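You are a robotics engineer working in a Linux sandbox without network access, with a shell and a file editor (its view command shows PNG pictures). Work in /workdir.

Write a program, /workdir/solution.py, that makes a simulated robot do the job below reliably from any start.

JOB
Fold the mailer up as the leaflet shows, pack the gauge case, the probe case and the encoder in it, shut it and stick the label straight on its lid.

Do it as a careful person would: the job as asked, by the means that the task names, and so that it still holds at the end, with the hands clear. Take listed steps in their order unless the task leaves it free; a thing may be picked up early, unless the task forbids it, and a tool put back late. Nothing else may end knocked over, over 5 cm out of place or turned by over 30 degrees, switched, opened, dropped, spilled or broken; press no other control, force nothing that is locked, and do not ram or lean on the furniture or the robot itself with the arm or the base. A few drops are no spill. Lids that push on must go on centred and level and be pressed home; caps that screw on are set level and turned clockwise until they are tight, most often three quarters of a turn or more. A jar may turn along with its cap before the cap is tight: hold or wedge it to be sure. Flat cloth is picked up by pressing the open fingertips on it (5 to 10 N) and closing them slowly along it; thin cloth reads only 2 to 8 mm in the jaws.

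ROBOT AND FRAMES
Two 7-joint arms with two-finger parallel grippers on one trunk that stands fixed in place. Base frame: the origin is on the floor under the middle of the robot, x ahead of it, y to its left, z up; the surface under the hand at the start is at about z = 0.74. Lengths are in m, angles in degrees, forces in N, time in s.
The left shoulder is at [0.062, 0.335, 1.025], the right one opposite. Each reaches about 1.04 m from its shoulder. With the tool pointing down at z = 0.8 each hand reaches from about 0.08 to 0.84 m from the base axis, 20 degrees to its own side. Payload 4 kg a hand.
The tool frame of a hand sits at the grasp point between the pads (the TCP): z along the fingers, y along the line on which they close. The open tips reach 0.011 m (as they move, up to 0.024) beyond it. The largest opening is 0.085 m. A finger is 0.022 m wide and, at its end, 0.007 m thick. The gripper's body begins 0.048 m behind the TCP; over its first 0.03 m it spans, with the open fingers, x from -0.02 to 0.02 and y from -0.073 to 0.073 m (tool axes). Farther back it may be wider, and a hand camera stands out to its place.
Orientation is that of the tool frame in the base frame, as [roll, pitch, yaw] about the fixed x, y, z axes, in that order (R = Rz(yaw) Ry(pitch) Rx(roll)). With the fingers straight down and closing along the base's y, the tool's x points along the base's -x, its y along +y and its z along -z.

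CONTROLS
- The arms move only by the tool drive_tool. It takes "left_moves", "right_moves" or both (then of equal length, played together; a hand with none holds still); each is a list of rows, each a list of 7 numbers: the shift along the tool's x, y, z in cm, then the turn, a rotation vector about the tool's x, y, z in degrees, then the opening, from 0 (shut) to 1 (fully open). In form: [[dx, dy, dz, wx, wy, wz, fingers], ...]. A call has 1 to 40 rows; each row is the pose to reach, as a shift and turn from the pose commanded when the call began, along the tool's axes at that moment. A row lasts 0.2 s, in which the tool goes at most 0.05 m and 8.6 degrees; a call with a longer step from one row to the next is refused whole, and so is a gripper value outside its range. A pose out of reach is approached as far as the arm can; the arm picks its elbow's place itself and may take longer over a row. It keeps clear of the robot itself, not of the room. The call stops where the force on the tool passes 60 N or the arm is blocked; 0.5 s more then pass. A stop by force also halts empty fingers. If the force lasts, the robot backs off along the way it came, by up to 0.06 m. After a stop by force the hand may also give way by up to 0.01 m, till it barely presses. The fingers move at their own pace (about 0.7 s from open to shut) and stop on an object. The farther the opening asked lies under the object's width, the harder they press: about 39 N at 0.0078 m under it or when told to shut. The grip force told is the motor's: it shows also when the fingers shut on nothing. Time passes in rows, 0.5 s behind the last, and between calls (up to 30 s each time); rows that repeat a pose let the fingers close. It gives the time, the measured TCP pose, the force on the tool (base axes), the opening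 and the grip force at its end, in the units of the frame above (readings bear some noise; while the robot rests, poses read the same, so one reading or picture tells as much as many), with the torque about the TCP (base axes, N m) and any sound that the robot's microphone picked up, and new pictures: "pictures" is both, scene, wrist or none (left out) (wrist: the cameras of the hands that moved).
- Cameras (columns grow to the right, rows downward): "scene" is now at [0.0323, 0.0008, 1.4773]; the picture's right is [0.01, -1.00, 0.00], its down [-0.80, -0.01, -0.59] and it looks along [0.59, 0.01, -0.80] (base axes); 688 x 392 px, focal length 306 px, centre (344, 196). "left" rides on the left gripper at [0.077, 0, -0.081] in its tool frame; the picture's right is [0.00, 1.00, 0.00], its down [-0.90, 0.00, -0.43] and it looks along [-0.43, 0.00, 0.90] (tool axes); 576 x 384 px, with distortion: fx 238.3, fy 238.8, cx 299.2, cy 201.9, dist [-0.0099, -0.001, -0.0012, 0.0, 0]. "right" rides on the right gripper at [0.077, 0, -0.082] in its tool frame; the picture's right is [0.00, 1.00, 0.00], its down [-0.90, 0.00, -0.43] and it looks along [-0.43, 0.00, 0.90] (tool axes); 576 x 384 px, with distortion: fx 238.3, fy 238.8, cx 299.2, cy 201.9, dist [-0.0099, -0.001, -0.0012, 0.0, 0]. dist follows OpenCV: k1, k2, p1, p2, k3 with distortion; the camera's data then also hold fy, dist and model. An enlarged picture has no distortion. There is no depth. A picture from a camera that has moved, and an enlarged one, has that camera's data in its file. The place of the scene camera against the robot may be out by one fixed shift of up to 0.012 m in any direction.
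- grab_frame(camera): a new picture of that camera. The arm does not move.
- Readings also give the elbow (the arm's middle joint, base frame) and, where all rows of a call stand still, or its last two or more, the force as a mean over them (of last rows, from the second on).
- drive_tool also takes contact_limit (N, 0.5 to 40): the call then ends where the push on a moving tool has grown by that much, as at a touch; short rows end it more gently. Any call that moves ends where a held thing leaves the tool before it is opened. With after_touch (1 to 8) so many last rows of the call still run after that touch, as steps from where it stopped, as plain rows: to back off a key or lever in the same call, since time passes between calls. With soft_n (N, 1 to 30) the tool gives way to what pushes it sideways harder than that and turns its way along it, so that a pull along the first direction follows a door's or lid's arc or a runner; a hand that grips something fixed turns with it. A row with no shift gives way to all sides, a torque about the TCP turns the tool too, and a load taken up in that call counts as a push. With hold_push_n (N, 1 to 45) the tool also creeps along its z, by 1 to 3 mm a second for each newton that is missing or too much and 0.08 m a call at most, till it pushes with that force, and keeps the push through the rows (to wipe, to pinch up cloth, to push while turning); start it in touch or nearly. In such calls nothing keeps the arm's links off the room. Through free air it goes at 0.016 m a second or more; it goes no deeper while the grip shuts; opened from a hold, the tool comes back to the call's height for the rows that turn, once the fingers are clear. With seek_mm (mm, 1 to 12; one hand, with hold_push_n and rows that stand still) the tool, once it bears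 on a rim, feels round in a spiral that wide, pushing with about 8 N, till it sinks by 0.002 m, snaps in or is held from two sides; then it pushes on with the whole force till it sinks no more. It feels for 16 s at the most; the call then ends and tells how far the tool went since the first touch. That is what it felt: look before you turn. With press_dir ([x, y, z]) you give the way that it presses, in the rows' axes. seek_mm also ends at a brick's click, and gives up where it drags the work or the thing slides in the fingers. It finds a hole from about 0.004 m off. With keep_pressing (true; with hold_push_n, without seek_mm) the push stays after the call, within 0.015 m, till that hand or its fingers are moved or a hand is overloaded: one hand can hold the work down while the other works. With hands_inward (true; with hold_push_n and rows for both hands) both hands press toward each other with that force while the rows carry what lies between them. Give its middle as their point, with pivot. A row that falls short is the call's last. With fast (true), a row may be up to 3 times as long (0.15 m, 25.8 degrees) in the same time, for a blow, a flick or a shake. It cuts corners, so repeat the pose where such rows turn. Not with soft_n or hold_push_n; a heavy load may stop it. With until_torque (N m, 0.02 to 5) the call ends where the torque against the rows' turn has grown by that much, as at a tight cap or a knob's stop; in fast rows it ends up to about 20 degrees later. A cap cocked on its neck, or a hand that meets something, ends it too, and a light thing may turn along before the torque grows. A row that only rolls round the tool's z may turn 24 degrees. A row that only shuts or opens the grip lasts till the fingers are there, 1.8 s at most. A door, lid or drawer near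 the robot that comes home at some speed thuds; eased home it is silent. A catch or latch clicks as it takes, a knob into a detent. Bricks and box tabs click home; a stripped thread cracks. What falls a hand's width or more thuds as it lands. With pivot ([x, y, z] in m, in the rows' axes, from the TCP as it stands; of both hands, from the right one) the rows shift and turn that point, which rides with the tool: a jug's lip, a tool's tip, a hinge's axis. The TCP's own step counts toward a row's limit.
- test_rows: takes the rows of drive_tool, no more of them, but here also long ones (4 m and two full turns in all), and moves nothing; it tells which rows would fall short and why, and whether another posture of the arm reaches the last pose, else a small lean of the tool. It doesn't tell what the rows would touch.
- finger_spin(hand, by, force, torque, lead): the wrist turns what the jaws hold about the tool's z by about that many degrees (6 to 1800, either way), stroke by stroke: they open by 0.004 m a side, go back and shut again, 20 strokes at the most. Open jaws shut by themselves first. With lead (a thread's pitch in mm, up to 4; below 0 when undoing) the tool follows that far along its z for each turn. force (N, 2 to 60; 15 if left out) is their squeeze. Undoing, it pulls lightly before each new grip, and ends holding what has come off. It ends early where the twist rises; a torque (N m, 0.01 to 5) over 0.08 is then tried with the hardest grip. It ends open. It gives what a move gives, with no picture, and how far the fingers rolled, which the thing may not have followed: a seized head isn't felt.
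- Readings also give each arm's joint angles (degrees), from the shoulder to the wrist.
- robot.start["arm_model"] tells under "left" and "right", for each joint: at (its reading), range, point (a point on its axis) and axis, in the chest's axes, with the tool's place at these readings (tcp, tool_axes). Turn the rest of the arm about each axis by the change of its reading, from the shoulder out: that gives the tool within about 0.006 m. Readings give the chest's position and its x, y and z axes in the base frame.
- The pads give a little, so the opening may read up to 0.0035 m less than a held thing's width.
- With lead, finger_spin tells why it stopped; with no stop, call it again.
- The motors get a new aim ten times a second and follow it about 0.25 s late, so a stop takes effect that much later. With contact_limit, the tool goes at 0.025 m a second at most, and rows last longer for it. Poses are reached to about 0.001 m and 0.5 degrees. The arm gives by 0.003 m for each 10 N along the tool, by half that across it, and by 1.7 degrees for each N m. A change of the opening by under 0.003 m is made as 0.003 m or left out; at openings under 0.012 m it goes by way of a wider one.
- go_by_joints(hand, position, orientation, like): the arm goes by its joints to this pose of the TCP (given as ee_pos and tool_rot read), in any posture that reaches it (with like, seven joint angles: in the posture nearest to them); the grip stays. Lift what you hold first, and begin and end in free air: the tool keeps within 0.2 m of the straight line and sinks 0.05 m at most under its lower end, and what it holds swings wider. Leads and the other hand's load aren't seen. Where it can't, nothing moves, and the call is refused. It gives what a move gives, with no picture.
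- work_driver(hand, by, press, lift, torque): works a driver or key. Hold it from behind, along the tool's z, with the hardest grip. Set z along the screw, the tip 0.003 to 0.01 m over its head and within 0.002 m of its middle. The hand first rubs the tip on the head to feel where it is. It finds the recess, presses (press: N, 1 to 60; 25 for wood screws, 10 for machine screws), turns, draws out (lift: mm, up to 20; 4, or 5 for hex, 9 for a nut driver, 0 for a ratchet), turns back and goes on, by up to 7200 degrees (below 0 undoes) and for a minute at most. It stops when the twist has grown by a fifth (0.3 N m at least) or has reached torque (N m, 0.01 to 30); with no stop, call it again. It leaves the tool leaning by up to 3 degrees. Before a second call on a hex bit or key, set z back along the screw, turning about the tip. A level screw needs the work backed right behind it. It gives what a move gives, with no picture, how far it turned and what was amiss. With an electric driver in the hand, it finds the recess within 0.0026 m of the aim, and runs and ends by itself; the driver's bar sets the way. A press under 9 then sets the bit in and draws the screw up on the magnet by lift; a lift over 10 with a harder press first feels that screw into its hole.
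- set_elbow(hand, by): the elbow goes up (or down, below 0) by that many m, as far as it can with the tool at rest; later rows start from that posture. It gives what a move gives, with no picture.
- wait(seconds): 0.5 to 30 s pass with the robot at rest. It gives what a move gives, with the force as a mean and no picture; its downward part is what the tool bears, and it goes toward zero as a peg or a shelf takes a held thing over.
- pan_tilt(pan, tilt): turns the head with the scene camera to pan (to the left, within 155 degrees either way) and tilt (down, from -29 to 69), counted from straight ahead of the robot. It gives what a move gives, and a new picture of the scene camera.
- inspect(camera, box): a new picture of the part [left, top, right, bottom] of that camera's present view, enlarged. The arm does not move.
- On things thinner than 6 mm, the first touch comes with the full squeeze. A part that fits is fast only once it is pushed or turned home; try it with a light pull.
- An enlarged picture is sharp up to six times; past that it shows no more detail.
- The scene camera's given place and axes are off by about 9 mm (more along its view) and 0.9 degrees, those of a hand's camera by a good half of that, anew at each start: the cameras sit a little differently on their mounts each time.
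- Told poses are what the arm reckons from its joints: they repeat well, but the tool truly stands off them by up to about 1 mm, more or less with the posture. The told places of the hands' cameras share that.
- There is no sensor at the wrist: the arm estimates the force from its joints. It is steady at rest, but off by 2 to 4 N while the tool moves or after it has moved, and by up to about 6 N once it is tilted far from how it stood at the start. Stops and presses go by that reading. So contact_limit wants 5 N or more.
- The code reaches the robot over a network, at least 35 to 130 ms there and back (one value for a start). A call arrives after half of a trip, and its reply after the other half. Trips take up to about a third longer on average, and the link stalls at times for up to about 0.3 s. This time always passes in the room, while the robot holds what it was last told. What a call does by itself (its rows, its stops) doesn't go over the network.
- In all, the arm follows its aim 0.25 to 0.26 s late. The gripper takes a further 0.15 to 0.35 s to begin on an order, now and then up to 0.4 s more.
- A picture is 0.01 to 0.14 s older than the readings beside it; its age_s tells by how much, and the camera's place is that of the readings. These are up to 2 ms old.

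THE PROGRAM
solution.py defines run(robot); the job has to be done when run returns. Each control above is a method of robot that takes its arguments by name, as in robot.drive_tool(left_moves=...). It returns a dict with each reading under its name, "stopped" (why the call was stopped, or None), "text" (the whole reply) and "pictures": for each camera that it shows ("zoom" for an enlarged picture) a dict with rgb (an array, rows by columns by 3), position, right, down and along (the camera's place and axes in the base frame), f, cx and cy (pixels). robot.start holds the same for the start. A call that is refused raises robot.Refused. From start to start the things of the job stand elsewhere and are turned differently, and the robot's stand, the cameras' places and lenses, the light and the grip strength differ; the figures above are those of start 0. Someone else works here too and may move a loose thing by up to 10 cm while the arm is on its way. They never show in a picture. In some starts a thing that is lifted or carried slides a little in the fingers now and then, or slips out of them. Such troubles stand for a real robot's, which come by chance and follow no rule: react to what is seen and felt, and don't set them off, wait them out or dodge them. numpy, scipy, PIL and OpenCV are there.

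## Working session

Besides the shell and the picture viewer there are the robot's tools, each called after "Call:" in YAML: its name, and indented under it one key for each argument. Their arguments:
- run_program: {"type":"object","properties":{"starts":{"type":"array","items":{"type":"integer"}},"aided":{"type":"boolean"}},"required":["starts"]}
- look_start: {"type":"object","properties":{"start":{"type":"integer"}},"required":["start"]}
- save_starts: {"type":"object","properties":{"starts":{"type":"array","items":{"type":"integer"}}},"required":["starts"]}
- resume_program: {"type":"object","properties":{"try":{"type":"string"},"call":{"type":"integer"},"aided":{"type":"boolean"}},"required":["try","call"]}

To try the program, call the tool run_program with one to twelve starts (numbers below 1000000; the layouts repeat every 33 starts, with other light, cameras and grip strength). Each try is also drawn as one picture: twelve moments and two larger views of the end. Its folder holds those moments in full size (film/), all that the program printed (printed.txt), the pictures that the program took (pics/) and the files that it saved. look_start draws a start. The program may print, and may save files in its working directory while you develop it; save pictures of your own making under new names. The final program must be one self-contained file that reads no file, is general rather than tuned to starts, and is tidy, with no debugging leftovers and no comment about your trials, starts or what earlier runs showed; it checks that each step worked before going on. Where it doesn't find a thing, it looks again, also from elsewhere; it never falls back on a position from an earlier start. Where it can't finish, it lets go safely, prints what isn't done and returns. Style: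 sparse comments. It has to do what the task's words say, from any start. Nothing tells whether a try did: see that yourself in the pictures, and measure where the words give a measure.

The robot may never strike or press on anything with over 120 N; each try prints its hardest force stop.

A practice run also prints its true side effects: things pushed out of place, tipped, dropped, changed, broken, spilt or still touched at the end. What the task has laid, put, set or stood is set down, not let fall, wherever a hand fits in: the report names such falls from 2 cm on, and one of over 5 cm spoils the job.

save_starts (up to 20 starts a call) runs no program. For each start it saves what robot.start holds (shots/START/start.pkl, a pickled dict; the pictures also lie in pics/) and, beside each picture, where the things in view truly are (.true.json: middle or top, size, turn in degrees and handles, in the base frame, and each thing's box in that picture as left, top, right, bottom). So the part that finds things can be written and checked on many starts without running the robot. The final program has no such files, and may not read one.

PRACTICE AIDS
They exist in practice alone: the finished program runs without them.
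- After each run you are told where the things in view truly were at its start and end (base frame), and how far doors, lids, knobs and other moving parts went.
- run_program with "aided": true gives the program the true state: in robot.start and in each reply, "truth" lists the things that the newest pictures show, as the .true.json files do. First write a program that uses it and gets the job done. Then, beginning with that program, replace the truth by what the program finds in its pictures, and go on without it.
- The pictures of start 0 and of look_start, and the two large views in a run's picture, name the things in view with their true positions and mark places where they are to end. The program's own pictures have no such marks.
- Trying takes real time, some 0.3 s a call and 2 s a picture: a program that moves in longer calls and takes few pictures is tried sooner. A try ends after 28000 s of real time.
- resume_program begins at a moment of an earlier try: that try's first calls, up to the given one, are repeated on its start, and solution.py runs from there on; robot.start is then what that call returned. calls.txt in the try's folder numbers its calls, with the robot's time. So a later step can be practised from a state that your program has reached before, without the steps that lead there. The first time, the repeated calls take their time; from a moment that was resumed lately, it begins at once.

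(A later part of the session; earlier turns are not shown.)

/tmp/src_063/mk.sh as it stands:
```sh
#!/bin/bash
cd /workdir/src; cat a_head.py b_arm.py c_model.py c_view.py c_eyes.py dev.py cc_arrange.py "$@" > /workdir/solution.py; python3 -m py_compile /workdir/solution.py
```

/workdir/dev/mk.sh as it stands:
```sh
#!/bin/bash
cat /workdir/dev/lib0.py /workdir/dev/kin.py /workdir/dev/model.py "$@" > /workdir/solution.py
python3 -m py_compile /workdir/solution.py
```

```bash
cd /workdir; ls; ls src; wc -l src/*.py; cat src/mk.sh; cat sm.sh lg.sh; cat /tmp/sub.py
```

```text
__pycache__
dev
dry.py
lg.sh
pics
runs
shots
sm.sh
solution.py
src
start0
sweep.py
a_head.py
b_arm.py
c_eyes.py
c_model.py
c_view.py
cc_arrange.py
d_fold.py
dev.py
e_label.py
f_pack.py
g_run.py
mk.sh
t1.py
t2.py
   90 src/a_head.py
  265 src/b_arm.py
  212 src/c_eyes.py
  152 src/c_model.py
  144 src/c_view.py
  118 src/cc_arrange.py
  389 src/d_fold.py
   80 src/dev.py
  134 src/e_label.py
  107 src/f_pack.py
   33 src/g_run.py
   10 src/t1.py
    7 src/t2.py
 1741 total
#!/bin/bash
# mk.sh [final | extra.py] : build solution.py (with logging unless final)
cd /workdir/src
A="a_head.py b_arm.py c_model.py c_view.py c_eyes.py"; B="cc_arrange.py d_fold.py f_pack.py e_label.py g_run.py"
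if [ "$1" = final ]; then cat $A $B | grep -v '# dev$' > /workdir/solution.py; else cat $A dev.py $B "$@" > /workdir/solution.py; fi
python3 -m py_compile /workdir/solution.py
#!/bin/bash
# sm.sh run : only the notable log lines of each start
for d in /workdir/runs/$1_start*; do s=${d##*start}; echo "== $s"; /workdir/lg.sh $1 $s 1 ${2:-150} | grep -E "RETRY|FAILED|Stopped|stopped|refused|missed|latch| tip |carried|packed|stuck|sloping|lid angle|^label|> r \(\(|The mailer|gap [0-9]" | grep -v "> l gap [345][0-9]\|row 1[123] (.* hand): the held" | tr '\n' '|' | sed 's/| */| /g; s/stopped in //g' | sed "s/packed[^|]*|//g; s/carried[^|]*|//g; s/lid angle 90[^|]*|//; s/[a-z]* tip \([0-9.]*\)[^|]*|/\1/g; s/The mailer.*//; s/(.....\? hand)//g; s/latch 0 2 [^|]*|/L /g; s/> . row [23] : the held[^|]*|//g; s/sloping[^|]*|/S /g; s/  */ /g"; echo; done
#!/bin/bash
# lg.sh run start [from] : compact log
grep -v "> . direct\|> . by joints\|> . None" runs/$1_start$2/log.txt | sed 's/np.float64//g; s/array//g; s/  */ /g; s/, /,/g; s/\.0\b//g' | cut -c1-${4:-170} | tail -n +${3:-1}
def sub(f,a,b,n=1):
    f='/workdir/src/'+f; s=open(f).read(); assert s.count(a)>=1,(f,a); open(f,'w').write(s.replace(a,b) if n==0 else s.replace(a,b,n))
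```

```bash
cd /workdir/src; cat a_head.py b_arm.py
```

```text
"""Fold a roll-end mailer, pack three things in it, shut it and label it.

Base-frame lengths are in metres. Lengths in the mailer's own frame are in millimetres:
X to its right, Y toward its lid, Z up from the table.
"""
import re
from collections import defaultdict
from contextlib import suppress

import cv2
import numpy as np
from scipy.optimize import least_squares
from scipy.spatial import cKDTree
from scipy.spatial.transform import Rotation

TABLE = 0.74
TIP = 24.0
X, Y, Z = np.eye(3)
HAND = {-1: 'left', 1: 'right'}
ENDS = {-1: 'front', 1: 'back'}


class Failed(Exception):
    """A step that could not be completed."""


def sin(degrees):
    return np.sin(np.radians(degrees))


def cos(degrees):
    return np.cos(np.radians(degrees))


def unit(v):
    return np.asarray(v, float) / np.linalg.norm(v)


def wrap(degrees, period=360):
    return (degrees + period / 2) % period - period / 2


def heading(v):
    return np.degrees(np.arctan2(v[1], v[0]))


def turn(axis, degrees):
    return Rotation.from_rotvec(unit(axis) * degrees, degrees=True).as_matrix()


def aim(z, x):
    """Tool axes with the fingers along z and the camera's side toward x."""
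    z = unit(z)
    y = unit(np.cross(z, x))
    return np.column_stack([np.cross(y, z), y, z])


def lean(x, y, camera):
    """Tool axes with the wrist leaning by x degrees toward +X and by y toward +Y."""
    return aim([-np.tan(np.radians(x)), -np.tan(np.radians(y)), -1], camera)


def tip_reach(gap):
    """How far the fingertips stand beyond the TCP at this opening, in mm."""
    return np.sqrt(57.5 ** 2 - (gap / 2 - 5.6) ** 2) - 33.2


def between(a, b, count):
    """count poses (position, axes, opening) that lead evenly from a to b."""
    swing = Rotation.from_matrix(a[1].T @ b[1]).as_rotvec()
    return [(a[0] + (b[0] - a[0]) * t, a[1] @ Rotation.from_rotvec(swing * t).as_matrix(), a[2] + (b[2] - a[2]) * t)
            for t in np.arange(1, count + 1) / count]


def rows_needed(a, b, step, swing):
    angle = np.degrees(Rotation.from_matrix(a[1].T @ b[1]).magnitude())
    return max(1, int(np.ceil(max(np.linalg.norm(b[0] - a[0]) / step, angle / swing) - 1e-6)))


def densify(path, step=0.03, swing=10):
    poses = [path[0]]
    for pose in path[1:]:
        poses += between(poses[-1], pose, rows_needed(poses[-1], pose, step, swing))
    return poses


def shifted(pose, by=0, grip=None):
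    return pose[0] + by, pose[1], pose[2] if grip is None else grip


class Chain:
    """Kinematics of one arm in the base frame, for choosing postures."""

    def __init__(self, start, hand):
        model = start['arm_model'][hand]
        chest, origin = np.array(start['chest axes']).T, np.array(start['chest position'])
        self.q0, self.limits = np.radians(model['at']), np.radians(model['range'])
        self.points = np.array(model['point']) @ chest.T + origin
        self.axes = np.array([unit(chest @ axis) for axis in model['axis']])
        self.tcp = chest @ model['tcp'] + origin
        self.tool = Rotation.from_matrix(chest @ np.array(model['tool_axes']).T).as_matrix()
        self.shoulder = self.points[1]
        self.side = np.sign(self.shoulder[1])

    def forward(self, q):
        R, t = np.tile(np.eye(3), (len(q), 1, 1)), np.zeros((len(q), 3))
        points, axes = [], []
        for point, axis, change in zip(self.points, self.axes, (q - self.q0).T):
            points.append(R @ point + t)
            axes.append(R @ axis)
            R = R @ Rotation.from_rotvec(np.outer(change, axis)).as_matrix()
            t = points[-1] - R @ point
        return R @ self.tcp + t, R @ self.tool, np.stack(points, 1), np.stack(axes, 1)

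    def solve(self, q, pose, rounds):
        for _ in range(rounds):
            p, R, points, axes = self.forward(q)
            error = np.hstack([pose[0] - p, 0.25 * Rotation.from_matrix(pose[1] @ R.transpose(0, 2, 1)).as_rotvec()])
            J = np.concatenate([np.cross(axes, p[:, None] - points), 0.25 * axes], 2)
            dq = (J @ np.linalg.solve(J.transpose(0, 2, 1) @ J + 1e-4 * np.eye(6), error[..., None]))[..., 0]
            q = q + dq / np.maximum(1, np.abs(dq).max(1, keepdims=True) / 0.4)
        p, R, points, _ = self.forward(q)
        return q, np.linalg.norm(pose[0] - p, axis=1) + 0.1 * np.linalg.norm(R - pose[1], axis=(1, 2)), points[:, 3]

    def strain(self, q, elbow):
        """How near postures are to joint limits, a straight wrist or an awkward elbow."""
        def over(v):
            return np.maximum(v, 0) ** 2
        room = np.degrees(np.minimum(q - self.limits[:, 0], self.limits[:, 1] - q))
        out = elbow[:, 1] * self.side
        return ((2 * over(1 - room / [20, 20, 20, 20, 20, 10, 20]) + over(3 - room)).sum(1) + 2 * over(1 - np.abs(q[:, 5]) / 0.44)
                + over((out - (0.40 if self.side > 0 else 0.60)) / 0.04) + over((0.2 - out) / 0.05)
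                + over((1.10 - elbow[:, 2]) / 0.06) + 0.1 * (q[:, 2] + 0.3) ** 2 + 0.02 * q[:, 4] ** 2)

    def track(self, q, path):
        """The worst strain along a path from each of the postures q, and the postures at its end."""
        worst = np.zeros(len(q))
        for pose in densify(path):
            q, miss, elbow = self.solve(q, pose, 3)
            worst = np.maximum(worst, self.strain(q, elbow) + 1000 * np.maximum(miss - 0.001, 0))
        return worst, q

    def postures(self, pose):
        swing = -self.side * np.radians(heading(pose[0] - self.shoulder))
        q = np.array([[swing + 0.7 * w, 0.8, w, 1.4, a, b, c] for w in np.arange(-1.5, 1.1, 0.3)
                      for a, b in ((0, 1), (0, -1), (1.5, 1), (-1.5, 1)) for c in (-1.6, 1.6)])
        q, miss, _ = self.solve(q, pose, 20)
        q = wrap(q[miss < 0.002], 2 * np.pi)
        flipped = q * [1, 1, 1, 1, 1, -1, 1]
        flipped[:, [4, 6]] -= np.pi * np.sign(q[:, [4, 6]])
        q = np.vstack([q, flipped])
        return q[((q > self.limits[:, 0]) & (q < self.limits[:, 1])).all(1)]

    def best(self, path):
        """The least strain with which a path can be followed, and the posture to begin it in."""
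        q = self.postures(path[0])
        if not len(q):
            return np.inf, None
        worst, _ = self.track(q, path)
        return worst.min(), q[worst.argmin()]

    def within_reach(self, pose):
        """The pose, moved level toward or away from the shoulder until the wrist reaches it."""
        arm = pose[0] - 0.31 * pose[1][:, 2] - self.shoulder
        out, limits = np.hypot(*arm[:2]), np.sqrt(np.maximum(np.array([0.29, 0.69]) ** 2 - arm[2] ** 2, 0))
        return shifted(pose, (np.clip(out, *limits) - out) * unit(arm * [1, 1, 0]))

    def resting(self, pose):
        """The pose moved to where the arm has room to change its posture."""
        return self.within_reach((np.array([0.48, 0.28 * self.side, 1.06]) + 0.12 * pose[1][:, 2] * [1, 1, 0], *pose[1:]))


class Rig:
    """The robot, moved through absolute poses (position, axes, opening)."""

    # Balls (x, y, z, radius in mm, tool axes) that make up the hand and wrist behind the fingers.
    BODY = [(0, 45, -55, 28), (0, -45, -55, 28), (0, 0, -85, 32), (81, 0, -101, 25), (42, 0, -110, 25), (-35, 0, -105, 28),
            (45, 22, -155, 35), (45, -22, -155, 35), *((0, 0, z, 48) for z in range(-140, -321, -45))]

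    def __init__(self, robot):
        self.robot = robot
        self.state = dict(robot.start)
        self.chain = {hand: Chain(robot.start, hand) for hand in HAND.values()}
        self.aimed = {hand: (*self.measured(hand), min(1.0, self.gap(hand) / 85)) for hand in HAND.values()}
        self.bearing, self.obstacles = {}, None
        self.clicks = 0

    def measured(self, hand):
        angles = self.state[hand + '_tool_rot']
        return np.array(self.state[hand + '_ee_pos']), Rotation.from_euler('xyz', angles, degrees=True).as_matrix()

    def force(self, hand):
        return np.array(self.state[hand + '_wrist_force'])

    def gap(self, hand):
        return 1000 * self.state[hand + '_finger_gap']

    def call(self, control, **arguments):
        reply = getattr(self.robot, control)(**arguments)
        self.state.update(reply)
        self.clicks += str(reply.get('heard')).count('click')
        if reply.get('heard'): TRACE(self, 'sound', reply['heard'])  # dev
        return reply

    def resync(self, hand):
        self.aimed[hand] = (*self.measured(hand), self.aimed[hand][2])

    def recover(self, moved):
        """A stop leaves both hands aimed where they stand, so one that bore down has to press again."""
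        for hand in HAND.values():
            self.resync(hand)
        for hand in set(self.bearing) - set(moved):
            self.press(hand, self.bearing[hand])

    def move(self, paths, step=0.03, swing=8.0, dwell=0, **options):
        """Play {hand: poses} together; returns why the motion was stopped, or None."""
        rows = {hand: [self.aimed[hand]] for hand in paths}
        for keys in zip(*paths.values()):
            count = max(rows_needed(rows[hand][-1], key, step, swing) for hand, key in zip(paths, keys))
            for hand, key in zip(paths, keys):
                rows[hand] += between(rows[hand][-1], key, count)
        rows = {hand: poses[1:] + poses[-1:] * dwell for hand, poses in rows.items()}
        while any(rows.values()):
            for hand, poses in rows.items():
                p0, R0, _ = self.aimed[hand]
                options[hand + '_moves'] = [
                    [*(100 * R0.T @ (p - p0)).tolist(), *Rotation.from_matrix(R0.T @ R).as_rotvec(degrees=True).tolist(),
                     float(np.clip(grip, 0, 1))] for p, R, grip in poses[:40]]
            stopped = self.call('drive_tool', **options)['stopped']
            slipped = stopped and 'left the tool' in stopped and re.search(r'row (\d+)', stopped)
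            done = max(1, int(slipped.group(1))) if slipped else 40
            for hand, poses in rows.items():
                self.aimed[hand], rows[hand] = poses[:done][-1], poses[done:]
            if stopped:
                TRACE(self, hand, stopped, self.aimed[hand])  # dev
                self.recover(paths)
            if stopped and not slipped:
                return stopped
            for hand, poses in rows.items():
                if poses and rows_needed(self.aimed[hand], poses[0], 0.049, 8.5) > 1:
                    return 'fell short'
        return None

    def go(self, hand, *path, **options):
        return self.move({hand: path}, **options)

    def grip(self, hand, opening, dwell=1):
        self.go(hand, shifted(self.aimed[hand], grip=opening), dwell=dwell)

    def raised(self, hand, pose, height):
        return self.chain[hand].within_reach(shifted(pose, max(0, height - pose[0][2]) * Z))

    def passes(self, route):
        """Whether the hand keeps off the obstacles on a route, or at least comes no nearer than at its ends."""
        if self.obstacles is None:
            return True
        gaps = []
        for position, axes, opening in densify(route, 0.02):
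            balls = np.array([*self.BODY, *((0, side * (42 * opening + out), z, 18) for side in HAND for out, z in ((0, 8), (8, -20)))]) / 1000
            gaps.append((self.obstacles.query(position + balls[:, :3] @ axes.T)[0] - balls[:, 3]).min())
        return min(gaps) > min(0.012, gaps[0] - 0.002, gaps[-1] - 0.002)

    def approach(self, hand, path, height=0.93):
        """Bring the hand from above to the first pose of a path, in a posture that suits all of it."""
        chain, now = self.chain[hand], self.aimed[hand]
        least, _ = chain.best(path)
        if least > 30:
            raise Failed(f'the {hand} arm cannot reach its work')
        q = np.radians([self.state[hand + '_joint angles']])
        for height in height + np.array([0, 0.06, 0.12, 0.18]):
            up, top = self.raised(hand, now, height), self.raised(hand, path[0], height)
            for route in self.routes(up, top):
                if self.passes(route) and chain.track(q, [now, *route, *path])[0][0] < least + 0.5:
                    TRACE(self, hand, 'direct %.1f %.2f' % (least, height))  # dev
                    return self.travel(hand, *route, path[0])
            if self.passes([up, chain.resting(up)]) and self.passes([chain.resting(top), top]):
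                break
        cost, q = chain.best([chain.resting(top), top, *path])
        TRACE(self, hand, 'by joints %.1f %.1f %.2f' % (least, cost, height))  # dev
        if cost > 30:
            raise Failed(f'the {hand} arm cannot reach its work')
        self.travel(hand, up, chain.resting(up))
        self.take_posture(hand, q)
        self.travel(hand, chain.resting(top), top, path[0])

    def take_posture(self, hand, q, halvings=3):
        position, axes = (part[0] for part in self.chain[hand].forward(q[None])[:2])
        try:
            self.call('go_by_joints', hand=hand, position=position.tolist(), like=np.degrees(q).tolist(),
                      orientation=Rotation.from_matrix(axes).as_euler('xyz', degrees=True).tolist())
        except self.robot.Refused:
            TRACE(self, hand, f'refused {np.round(self.state[hand + "_joint angles"])} {np.round(np.degrees(q))}')  # dev
            if not halvings:
                raise Failed(f'the {hand} arm cannot change its posture')
            self.take_posture(hand, (q + np.radians(self.state[hand + '_joint angles'])) / 2, halvings - 1)
            self.take_posture(hand, q, halvings - 1)
        self.resync(hand)

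    @staticmethod
    def routes(up, top):
        """Ways from one raised pose to another, with the wrist turning either way round."""
        yield [up, top]
        twist = wrap(heading(top[1][:, 0]) - heading(up[1][:, 0]))
        twist -= 360 * np.sign(twist)
        if abs(twist) < 280:
            tilt = Rotation.from_matrix(top[1].T @ turn(Z, twist) @ up[1]).as_rotvec()
            yield [up, *((up[0] + (top[0] - up[0]) * t,
                          turn(Z, twist * (t - 1)) @ top[1] @ Rotation.from_rotvec(tilt * (1 - t)).as_matrix(), top[2])
                         for t in (0.25, 0.5, 0.75)), top]

    def travel(self, hand, *path):
        """Move through free air, and make sure that the hand got there."""
        stopped = self.go(hand, *path, step=0.045)
        if not stopped and np.linalg.norm(self.measured(hand)[0] - path[-1][0]) > 0.003:
            TRACE(self, hand, 'travel missed', path[-1])  # dev
            self.resync(hand)
            stopped = self.go(hand, path[-1])
        if stopped or np.linalg.norm(self.measured(hand)[0] - path[-1][0]) > 0.006:
            raise Failed(f'the {hand} arm did not get through ({stopped})')

    def stand_clear(self, *hands):
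        """Take hands up and aside, out of the scene camera's view."""
        for hand in hands or HAND.values():
            chain, now = self.chain[hand], self.aimed[hand]
            place = np.array([0.42, 0.36 * chain.side, 1.10])
            if np.linalg.norm(now[0] - place) > 0.01:
                q = np.radians([self.state[hand + '_joint angles']])
                poses = [(place, lean(0, 0, turn(Z, heading(now[1][:, 0]) + twist) @ X), now[2]) for twist in (0, -30, 30, -60, 60)]
                poses.append(chain.within_reach((place, *now[1:])))
                routes = [[self.raised(hand, now, height), pose] for height in (0.95, 1.08) for pose in poses]
                self.travel(hand, *min(routes, key=lambda route: (not self.passes(route), round(chain.track(q, [now, *route])[0][0]))))

    def get_ready(self):
        """Bring the left elbow in, away from the room's wall, and the hands out of the view."""
        if self.state['left_elbow'][1] > 0.39:
            self.call('set_elbow', hand='left', by=0.2)
        self.stand_clear()

    def downward(self, hand):
        """The way to drive a hand for a plumb push. The slant makes up for the way the arm gives."""
        return 0.27 * unit((self.chain[hand].shoulder - self.aimed[hand][0]) * [1, 1, 0]) - Z

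    def press(self, hand, newtons, deepest=0.028):
        """Bear down from where the hand touches; returns the shift that it took."""
        slant, depth = self.downward(hand), 0
        more = min((newtons - max(0, self.force(hand)[2])) / 2200, deepest)
        while more > 0.001 and not self.go(hand, shifted(self.aimed[hand], more * slant), step=0.005):
            depth += more
            more = min((newtons - self.force(hand)[2]) / 1800, deepest - depth)
        return depth * slant

    def ease(self, hand, lift=0.0):
        """Take the pressure off a hand."""
        self.bearing.pop(hand, None)
        self.go(hand, (self.measured(hand)[0] + lift * Z, *self.aimed[hand][1:]), step=0.01)
```

```bash
cd /workdir/src; cat d_fold.py
```

```text
class Folder:
    """The strokes that fold the mailer. One hand holds its bottom down while the other works."""

    # Holds: the hand, its place on the mailer, its axes and the height from which it comes.
    ON_BACK_WALL = 'left', (25, 100), lean(-22, 15, -X), 0.93
    IN_FRONT = 'right', (35, -34), lean(15, -18, -Y), 0.93
    AT_BACK = 'right', (45, 30), lean(20, -5, -Y), 0.87
    FROM_LEFT = 'left', (-35, -2), lean(-15, -4, -X), 0.90
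    FROM_RIGHT = 'right', (35, -2), lean(15, -4, X), 0.90
    UNDER_TUCK = 'left', (-25, 0), lean(-5, -20, -Y), 0.96

    def __init__(self, rig, eyes):
        self.rig, self.eyes, self.held = rig, eyes, None

    @property
    def box(self):
        return self.eyes.box

    def hold(self, hold, folds=()):
        if hold is self.held:
            return
        rig, (hand, spot, axes, height) = self.rig, hold
        touch = 3 + np.abs(axes[2, :2]) @ [11, 4]
        for _ in range(3):
            self.release()
            box = self.box
            path = [box.tip((*spot, touch) - back * axes[:, 2], axes) for back in (100, 4, 0)]
            rig.approach(hand, path, height)
            rig.go(hand, *path[1:])
            rig.press(hand, 28)
            rig.bearing[hand], self.held = 28, hold
            self.eyes.folds.update(folds)
            self.eyes.track()
            if self.box.near(box, 18, 6) and rig.force(hand)[2] > 18:
                return
            print('RETRY hold')  # dev
        raise Failed('the mailer could not be held down')

    def release(self, back=0.15):
        if self.held:
            rig, hand, self.held = self.rig, self.held[0], None
            rig.ease(hand, 0.005)
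            rig.go(hand, shifted(rig.aimed[hand], -back * rig.aimed[hand][1][:, 2]))

    def step(self, name, folds, stroke, *arguments):
        """Do a stroke, and again if it didn't feel right or the creases don't stand at these angles after it."""
        STEP[0] = name  # dev
        for _ in range(3):
            felt = stroke(*arguments) is not False
            if self.eyes.track(folds if felt else {}) and felt:
                return
            print('RETRY', name, felt)  # dev
        raise Failed(f'the {name} would not fold')

    def stroke(self, hand, *path, **options):
        if self.rig.go(hand, *path, step=0.01, contact_limit=32, **options):
            raise Failed('a fold met more resistance than it should')

    def holds_card(self, hand, layers=1):
        TRACE(self.rig, hand, f'gap {self.rig.gap(hand):.1f}') if not 1.5 < self.rig.gap(hand) < 5 * layers else 0  # dev
        return bool(1.5 < self.rig.gap(hand) < 5 * layers)

    def tip_height(self, hand):
        position, axes = self.rig.measured(hand)
        return self.box.local(position)[2] + TIP * axes[2, 2]

    def pry_front_wall(self):
        rig, axes = self.rig, lean(0, 0, -Y)
        rig.approach('right', [self.box.tip((25, -165, 60), axes), self.box.tip((25, -60, 60), axes)])
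        self.hold(self.ON_BACK_WALL)
        box = self.box
        rig.go('right', box.tip((25, -160, 8), axes), box.tip((25, -160, -3), axes), step=0.02)
        arc = [wall(-1, a).at(68, 25) - (0, 11, 4.5 + 0.4 * max(0, a - 40)) for a in (0, 5, 10, 20, 30, 40, 50, 60)]
        arc += [wall(-1, a).behind(55, 25, axes) for a in (80, 90)]
        rig.go('right', box.tip(arc[0], axes), step=0.006)
        rig.go('right', *(box.tip(p, axes) for p in arc[1:]), step=0.008)
        rig.go('right', box.tip((25, -150, 50), axes), box.tip((25, -150, 95), axes))

    def crack_back_crease(self):
        """With the back wall held down, swing the bottom up by the front wall."""
        self.hold(self.ON_BACK_WALL)
        rig, box = self.rig, self.box

        def pinch(swing, slope, gap=0.0, out=50, aside=0):
            hinge = np.array([25, 66.4 - 132.8 * cos(swing), 1.5 + 132.8 * sin(swing)])
            along, across = np.array([0, -cos(slope), sin(slope)]), np.array([0, sin(slope), cos(slope)])
            return box.tip(hinge + out * along + aside * across, aim(-along, -X), gap)

        take = [pinch(0, 65, 70, 110, -12), pinch(0, 65, 70, 48, -12), pinch(0, 65, 30, 48, 0), pinch(0, 65)]
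        up = [pinch(swing, 65 + swing / 2) for swing in range(10, 81, 10)]
        rig.approach('right', take + up, 0.88)
        rig.go('right', *take[1:], dwell=4, step=0.02)
        if not self.holds_card('right'):
            rig.go('right', take[1], take[0])
            return False
        rig.go('right', *up, step=0.015)
        rig.go('right', *up[-2:2:-1], step=0.015)
        self.release(0.05)
        rig.go('left', rig.chain['left'].within_reach(shifted(rig.aimed['left'], np.array([0, 0.20, 0.12]))))
        rig.go('right', *up[2::-1], pinch(0, 55), step=0.015)
        rig.go('right', pinch(0, 55, 50), pinch(0, 55, 50), pinch(0, 55, 50, 110))
        rig.go('right', rig.chain['right'].within_reach(shifted(rig.aimed['right'], np.array([0, -0.20, 0.08]))))

    def fold_back_wall(self):
        """Carry the lid up by its wing, slide down its back and press the wall over."""
        rig = self.rig
        self.hold(self.IN_FRONT, {'rocked': 0, 'back': 27})
        box, axes = self.box, turn(Z, 30) @ lean(-50, 0, Y)

        def carry(wall_fold, lid_fold=0, aside=0):
            panel = lid(lid_fold, 1, wall_fold)
            return box.tip(panel.at(104, -160 - aside, -12) + 22 * axes[:, 2], axes)

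        def behind(panel, out, side, x, y):
            return box.tip(panel.behind(out, side, lean(x, y, Y)), lean(x, y, Y))

        up = [shifted(carry(14, 0, 45), 0.04 * Z), carry(14, 0, 40), carry(14), *(carry(a) for a in range(20, 101, 10))]
        down = [behind(wall(1, 102), *key) for key in ((160, -125, -42, 8), (130, -90, -32, 12), (95, -60, -22, 15), (60, -35, -12, 16))]
        over = [behind(wall(1, a), 58, -35, -12, 20) for a in (115, 130, 145, 160)]
        out = [behind(lid(-25, 1, 112), 30, -60, -22, 15), behind(lid(-22, 1, 106), 70, -100, -35, 10),
               carry(98, -22), carry(80, -30), carry(80, -30, 45)]
        rig.approach('left', up + down + over + out)
        rig.go('left', *up[1:], step=0.02)
        rig.go('left', *down, *over, step=0.015)
        rig.press('left', 40)
        print('  back tip', round(self.tip_height('left'), 1), np.round(rig.force('left')))  # dev
        rig.go('left', *over[::-1], *out, step=0.015)
        self.release(0.09)

    def fold_front_wall(self):
        rig = self.rig
        self.hold(self.AT_BACK)
        box, axes = self.box, lean(0, -15, -Y)

        def under(fold, away=0):
            return box.tip(wall(-1, fold).at(75, -30, -1.5) + axes @ (11 + away, 0, 20), axes)

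        def behind(fold):
            tool = lean(np.interp(fold, [75, 120], [0, -20]), np.interp(fold, [75, 120], [-15, 0]), -Y)
            return box.tip(wall(-1, fold).behind(np.interp(fold, [75, 125, 160], [55, 62, 52]), -30, tool), tool)

        up = [shifted(under(30, 20), 0.06 * Z), under(30, 20), *(under(a) for a in range(30, 71, 10))]
        over = [behind(a) for a in range(85, 161, 15)]
        rig.approach('left', up + over)
        rig.go('left', *up[1:], *over, step=0.015)
        print('  front tip', round(self.tip_height('left'), 1), np.round(rig.force('left')))  # dev
        rig.go('left', shifted(over[-1], 0.01 * rig.downward('left')), step=0.005)
        rig.press('left', 24, 0.012)
        print('  front tip', round(self.tip_height('left'), 1), np.round(rig.force('left')))  # dev
        rig.go('left', *over[::-1], box.tip((-30, -105, 60), axes), box.tip((-30, -115, 110), axes), step=0.02)

    def fold_ear(self, end, side):
        """Sweep an ear round until it lies against the inside of its wall."""
        rig, box, hand = self.rig, self.box, HAND[side]

        def behind(fold, flex=0):
            x, y = (15, 0) if end < 0 else (np.interp(fold, [15, 80], [50, 15]), np.interp(fold, [0, 60], [0, -10]))
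            tool = lean(side * x, y, -Y)
            return box.tip(ear(end, side, 85 - flex, fold).behind(48, np.interp(fold, [0, 90], [30, 13]), tool), tool)

        if end < 0:
            entry = [shifted(behind(-58), 0.085 * Z), behind(-58), behind(-40)]
        else:
            entry = [box.tip((side * x, 128, z), lean(side * tilt, 0, -Y)) for x, z, tilt in ((195, 90, 40), (185, 40, 44), (140, 32, 50))]
        sweep = [behind(fold, np.interp(fold, [90, 170], [0, 4])) for fold in range(-25, 171, 15)]
        back = [behind(fold) for fold in range(150, 69, -20)]
        rig.approach(hand, entry + sweep + back, 0.87)
        rig.go(hand, *entry[1:], step=0.02)
        rig.go(hand, *sweep, step=0.015, dwell=1)
        rig.go(hand, *back, shifted(back[-1], box.axes @ (0.03 * side, 0, 0.095)))

    def nudge_walls(self, side):
        """A crease stops short of its rest on the side it comes from, so let both walls come from inside."""
        rig, box, hand = self.rig, self.box, HAND[side]
        axes = lean(side * 15, 0, -Y)
        front = [box.tip(p, axes) for p in ((side * 60, -105, 110), (side * 60, -105, 55), wall(-1, 99, side).behind(56, 60, axes))]
        rig.approach(hand, front, 0.87)
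        rig.go(hand, *front[1:], *front[1::-1], step=0.02)
        axes = lean(side * 45, -5, -Y)

        def behind(wall_fold, lid_fold, aside=0):
            return box.tip(lid(lid_fold, side, wall_fold).at(152, 97 + aside, -12) + 22 * axes[:, 2], axes)

        back = [behind(60, -32, 90), behind(60, -32), behind(75, -30), behind(90, -25), behind(90, -5), behind(90, 14)]
        rig.approach(hand, back, 0.90)
        rig.go(hand, *back[1:], step=0.02)
        rig.go(hand, behind(90, 0), behind(82, -8), behind(82, -8, 110), step=0.012)

    def pry_side(self, side):
        """Lift the edge of a side flap off the table by friction, so far that it stays up."""
        rig, box, hand = self.rig, self.box, HAND[side]
        axes = lean(0, 0, side * X)
        entry = [(272, 60), (272, 8), (271, -1)]
        arc = [(190 + 65 * cos(a), 65 * sin(a) - 1 - 0.3 * max(0, a - 35)) for a in (0, 5, 10, 20, 30, 40, 50, 60)]
        path = [box.tip((side * (x + 11), 0, z), axes) for x, z in (*entry, *arc, (205, 52), (265, 45), (275, 90))]
        rig.approach(hand, path, 0.87)
        rig.go(hand, *path[1:3], step=0.02)
        rig.go(hand, path[3], step=0.006)
        rig.go(hand, *path[4:-2], step=0.008)
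        rig.go(hand, *path[-2:])

    def roll_side(self, side):
        """Raise a side flap and roll it over the ears between the jaws."""
        rig, box, hand = self.rig, self.box, HAND[side]

        def leading(x, z, gap=0.0, tilt=42):
            """The pose with the inner fingertip at this X and Z."""
            middle = side * (x + gap / 2 * cos(tilt)), 0, z - gap / 2 * sin(tilt)
            return box.tip(middle, lean(side * tilt, 0, -Y), gap)

        def astride(tilt, depth, slack=0.0):
            """The pose with the fingertips on both legs of the fold, this far below its ridge."""
            middle = side * (105 - depth * sin(tilt)), 0, 78 - depth * cos(tilt)
            return box.tip(middle, lean(side * tilt, 0, -Y), 9.5 + slack + 2 * depth * sin(tilt) / cos(tilt))

        up = [leading(*key) for key in ((275, 90, 0, 18), (275, 12, 0, 18), (240, 13, 0, 31), (215, 22, 0, 38), (203, 32, 0, 41), (192, 51), (178, 68),
                                        (160, 81, 20), (140, 90, 40), (122, 94, 40), (106, 94.5, 40), (92, 88, 40), (84, 78, 38))]
        over = [astride(*key) for key in ((36, 22), (29, 28), (22, 37), (15, 49), (10, 61), (6, 61), (3, 59), (0, 57, 4.5), (0, 66, 4.5))]
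        rig.approach(hand, up + over, 0.87)
        rig.go(hand, up[1])
        self.stroke(hand, *up[2:])
        self.stroke(hand, *over, dwell=1)
        self.latch(side)
        rig.go(hand, shifted(rig.aimed[hand], 0.12 * Z))

    def latch(self, side):
        """Pinch the rolled wall together, so that its tabs stand over their slots, and press its ridge with the palm."""
        rig, hand, clicks = self.rig, HAND[side], self.rig.clicks
        for tilt in (0, -3, 3):
            astride = self.box.tip((side * 105, 0, 5), lean(side * tilt, 0, -Y), 14)
            rig.go(hand, astride, step=0.005)
            rig.grip(hand, 6 / 85, 3)
            for newtons in (26, 35, 44, 52):
                if rig.clicks == clicks:
                    rig.press(hand, newtons, 0.012)
            print('  latch', tilt, rig.clicks - clicks, tipnow(rig, self.box, hand), rig.gap(hand), np.round(rig.force(hand)))  # dev
            rig.ease(hand)
            if rig.clicks > clicks:
                return rig.grip(hand, 0.25, 3)
            rig.grip(hand, 14 / 85, 3)
        raise Failed(f'the {hand} wall did not click into its slots')

    def bend_wing(self, side):
        """Take a wing by its top edge and turn it forward."""
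        rig, box, hand = self.rig, self.box, HAND[side]

        def pinch(fold, gap=0.0, height=82):
            wing = lid(0, side, 89).beside(97, fold)
            slope = wing.side + 0.2 * wing.out
            return box.tip(wing.at(42, 82) + (height - 82) * slope, aim(-slope, wing.out), gap)

        take = [pinch(0, 60, 135), pinch(0, 60), pinch(0)]
        bend = [pinch(fold) for fold in range(15, 106, 15)]
        out = [pinch(80), pinch(58), pinch(58, 40), pinch(58, 40, 135)]
        rig.approach(hand, take + bend + out, 0.98)
        rig.go(hand, *take[1:], dwell=5)
        if not self.holds_card(hand):
            rig.go(hand, take[1], take[0])
            return False
        rig.go(hand, *bend)
        rig.go(hand, *out[:3], dwell=3)
        rig.go(hand, out[3])

    def crease_wing(self, side):
        """Pinch a wing flat on the lid, so that it springs back square."""
        rig, box, hand = self.rig, self.box, HAND[side]
        axes, crease = lean(side * 50, 0, side * X), lid(0, side, 89).beside(97, 0)

        def jaws(out, lead, trail=-10.0, height=62):
            """The pose with the pads this far in front of the lid."""
            return box.tip(crease.at(out, height, (lead + trail) / 2), axes, lead - trail)

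        entry = [jaws(72, 34, height=150), jaws(70, 34, height=70)]
        sweep = [jaws(40, 34), jaws(24, 42), jaws(6, 44), jaws(-10, 40), jaws(-22, 30), jaws(-27, 14, -5), jaws(-27, 2, 2)]
        out = [jaws(-26, 26, -6), jaws(0, 40, -6, 75), jaws(70, 40, -6, 125)]
        rig.approach(hand, entry + sweep + out, 0.96)
        rig.go(hand, entry[1])
        self.stroke(hand, *sweep[:-1])
        rig.go(hand, sweep[-1], dwell=5)
        pinched = self.holds_card(hand, 2)
        rig.go(hand, *out, step=0.015)
        return pinched

    def bend_tuck(self):
        """Take the tuck flap by its edge and bend it forward."""
        rig, box = self.rig, self.box

        def pinch(lid_fold, fold, gap=0.0, back=0):
            flap = lid(lid_fold, 1, 89).next(129.8, fold)
            slope = unit(flap.out + 0.8 * X)
            return box.tip(flap.at(38, 30) + back * slope, aim(-slope, X), gap)

        take = [pinch(0, 0, 70, 70), pinch(0, 0, 70), pinch(0, 0)]
        bend = [pinch(-fold / 6, fold) for fold in range(10, 101, 10)]
        out = [pinch(-10, 75), pinch(-3, 55), pinch(-3, 55, 50), pinch(-3, 55, 50, 70)]
        rig.approach('right', take + bend + out, 1.05)
        rig.go('right', *take[1:], dwell=5)
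        if not self.holds_card('right'):
            rig.go('right', take[1], take[0])
            return False
        rig.go('right', *bend, step=0.015)
        rig.go('right', *out[:3], step=0.015, dwell=3)
        rig.go('right', out[3])

    def jaws(self, front, back):
        """The pose with the fingertips at these two points, one before the other."""
        across = unit(back - front)
        return self.box.tip((front + back) / 2, aim(np.cross(across, X), X), np.linalg.norm(back - front))

    def on_tuck(self, lid_fold, fold, out, gap):
        front = lid(lid_fold, 1, 89).next(129.8, fold).at(out, 0, -1.5)
        return self.jaws(front, front + gap * Y)

    def crease_tuck(self):
        rig = self.rig
        curl = [self.on_tuck(*key) for key in ((-2, 50, 48, 75), (8, 63, 48, 75), (12, 80, 48, 72), (10, 100, 47, 58),
                                               (6, 120, 45, 44), (2, 145, 42, 27))]
        entry = shifted(curl[0], 0.025 * Z)
        out = [self.on_tuck(0, 120, 45, 55), self.on_tuck(0, 90, 45, 60), shifted(self.on_tuck(0, 90, 45, 60), 0.04 * Z)]
        rig.approach('right', [entry, *curl, *out], 1.02)
        self.stroke('right', *curl)
        rig.go('right', *out, step=0.015)

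    def shut_lid(self):
        """Curl the tuck flap between the jaws, steer it in behind the front wall and press the lid down."""
        rig, box = self.rig, self.box

        def astride(lid_fold, fold, out):
            top = lid(lid_fold, 1, 89)
            return self.jaws(top.next(129.8, fold).at(out, 0, -1.5), top.at(129.8 - out, 0, -1.5))

        def on_lid(lid_fold, gap, slope, deeper=0):
            back = lid(lid_fold, 1, 89).at(88, 0, deeper - 1.5)
            return self.jaws(back - gap * np.array([0, cos(slope), sin(slope)]), back)

        curl = [shifted(self.on_tuck(0, 80, 46, 70), 0.03 * Z), *(self.on_tuck(*key) for key in (
            (0, 80, 46, 70), (2, 98, 46, 56), (4, 112, 45, 45), (10, 122, 44, 40)))]
        carry = [astride(a, 122, 42) for a in (28, 38, 48, 58, 66)]
        press = [on_lid(68, 62, 25), on_lid(74, 72, 15), on_lid(82, 75, 8), on_lid(90, 75, 0), on_lid(90, 75, 0, 5), on_lid(90, 75, 0, 10)]
        rig.approach('right', curl + carry + press, 1.02)
        self.stroke('right', *curl[1:], *carry, *press)
        rig.go('right', press[-3], shifted(press[-3], 0.02 * Z), step=0.005)
        rig.go('right', shifted(press[-3], 0.15 * Z))

    def press_lid(self, angle):
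        rig, axes = self.rig, lean(-22, 0, -X)
        path = [self.box.tip(lid(fold).behind(100, 0, axes), axes) for fold in np.linspace(angle - 25, 90, 6)]
        rig.approach('left', path, 0.98)
        self.stroke('left', *path)
        rig.press('left', 15, 0.012)
        rig.go('left', path[0])

    def fold_tray(self):
        self.step('front wall', {'front': 38}, self.pry_front_wall)
        self.step('back wall', {'rocked': 21, 'back': 21}, self.crack_back_crease)
        self.step('back wall', {'back': 82, 'lid': -29, 'left back ear': -39, 'right back ear': -39}, self.fold_back_wall)
        self.step('front wall', {'front': 85, 'left front ear': -37, 'right front ear': -37}, self.fold_front_wall)
        for side, name in HAND.items():
            self.hold(self.FROM_LEFT if side > 0 else self.AT_BACK)
            self.step(name + ' front ear', {name + ' front ear': 88, 'front': 81}, self.fold_ear, -1, side)
            self.step(name + ' back ear', {name + ' back ear': 88, 'back': 76 - 6 * side}, self.fold_ear, 1, side)
        self.step('lid', {'front': 87, 'back': 86, 'lid': -1}, self.nudge_walls, 1)
        for side, name in reversed(HAND.items()):
            self.hold(self.FROM_LEFT if side > 0 else self.FROM_RIGHT)
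            self.step(name + ' side', {name + ' inner': 27}, self.pry_side, side)
            rolled = {name + ' outer': 90, name + ' ridge': 80, name + ' inner': 100, 'front': 90, 'back': 89}
            self.step(name + ' side', {**rolled, name + ' front ear': 90, name + ' back ear': 90}, self.roll_side, side)

    def fold_lid(self):
        for side, name in HAND.items():
            self.hold(self.UNDER_TUCK if side > 0 else self.FROM_RIGHT)
            self.step(name + ' wing', {name + ' wing': 53}, self.bend_wing, side)
            self.step(name + ' wing', {name + ' wing': 93, 'lid': -3}, self.crease_wing, side)
        self.step('tuck flap', {'tuck': 49}, self.bend_tuck)
        self.step('tuck flap', {'tuck': 73}, self.crease_tuck)
        self.release()

    def shut(self):
        self.step('lid', {'lid': 90, 'tuck': 90, 'back': 90, 'left wing': 90, 'right wing': 90}, self.shut_lid)
        self.rig.stand_clear('right')
        for _ in range(3):
            angle = self.eyes.lid_angle()
            print('  lid angle', angle, SHARES)  # dev
            if angle == 90:
                return
            self.press_lid(angle)
        raise Failed('the lid does not stay shut')
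```

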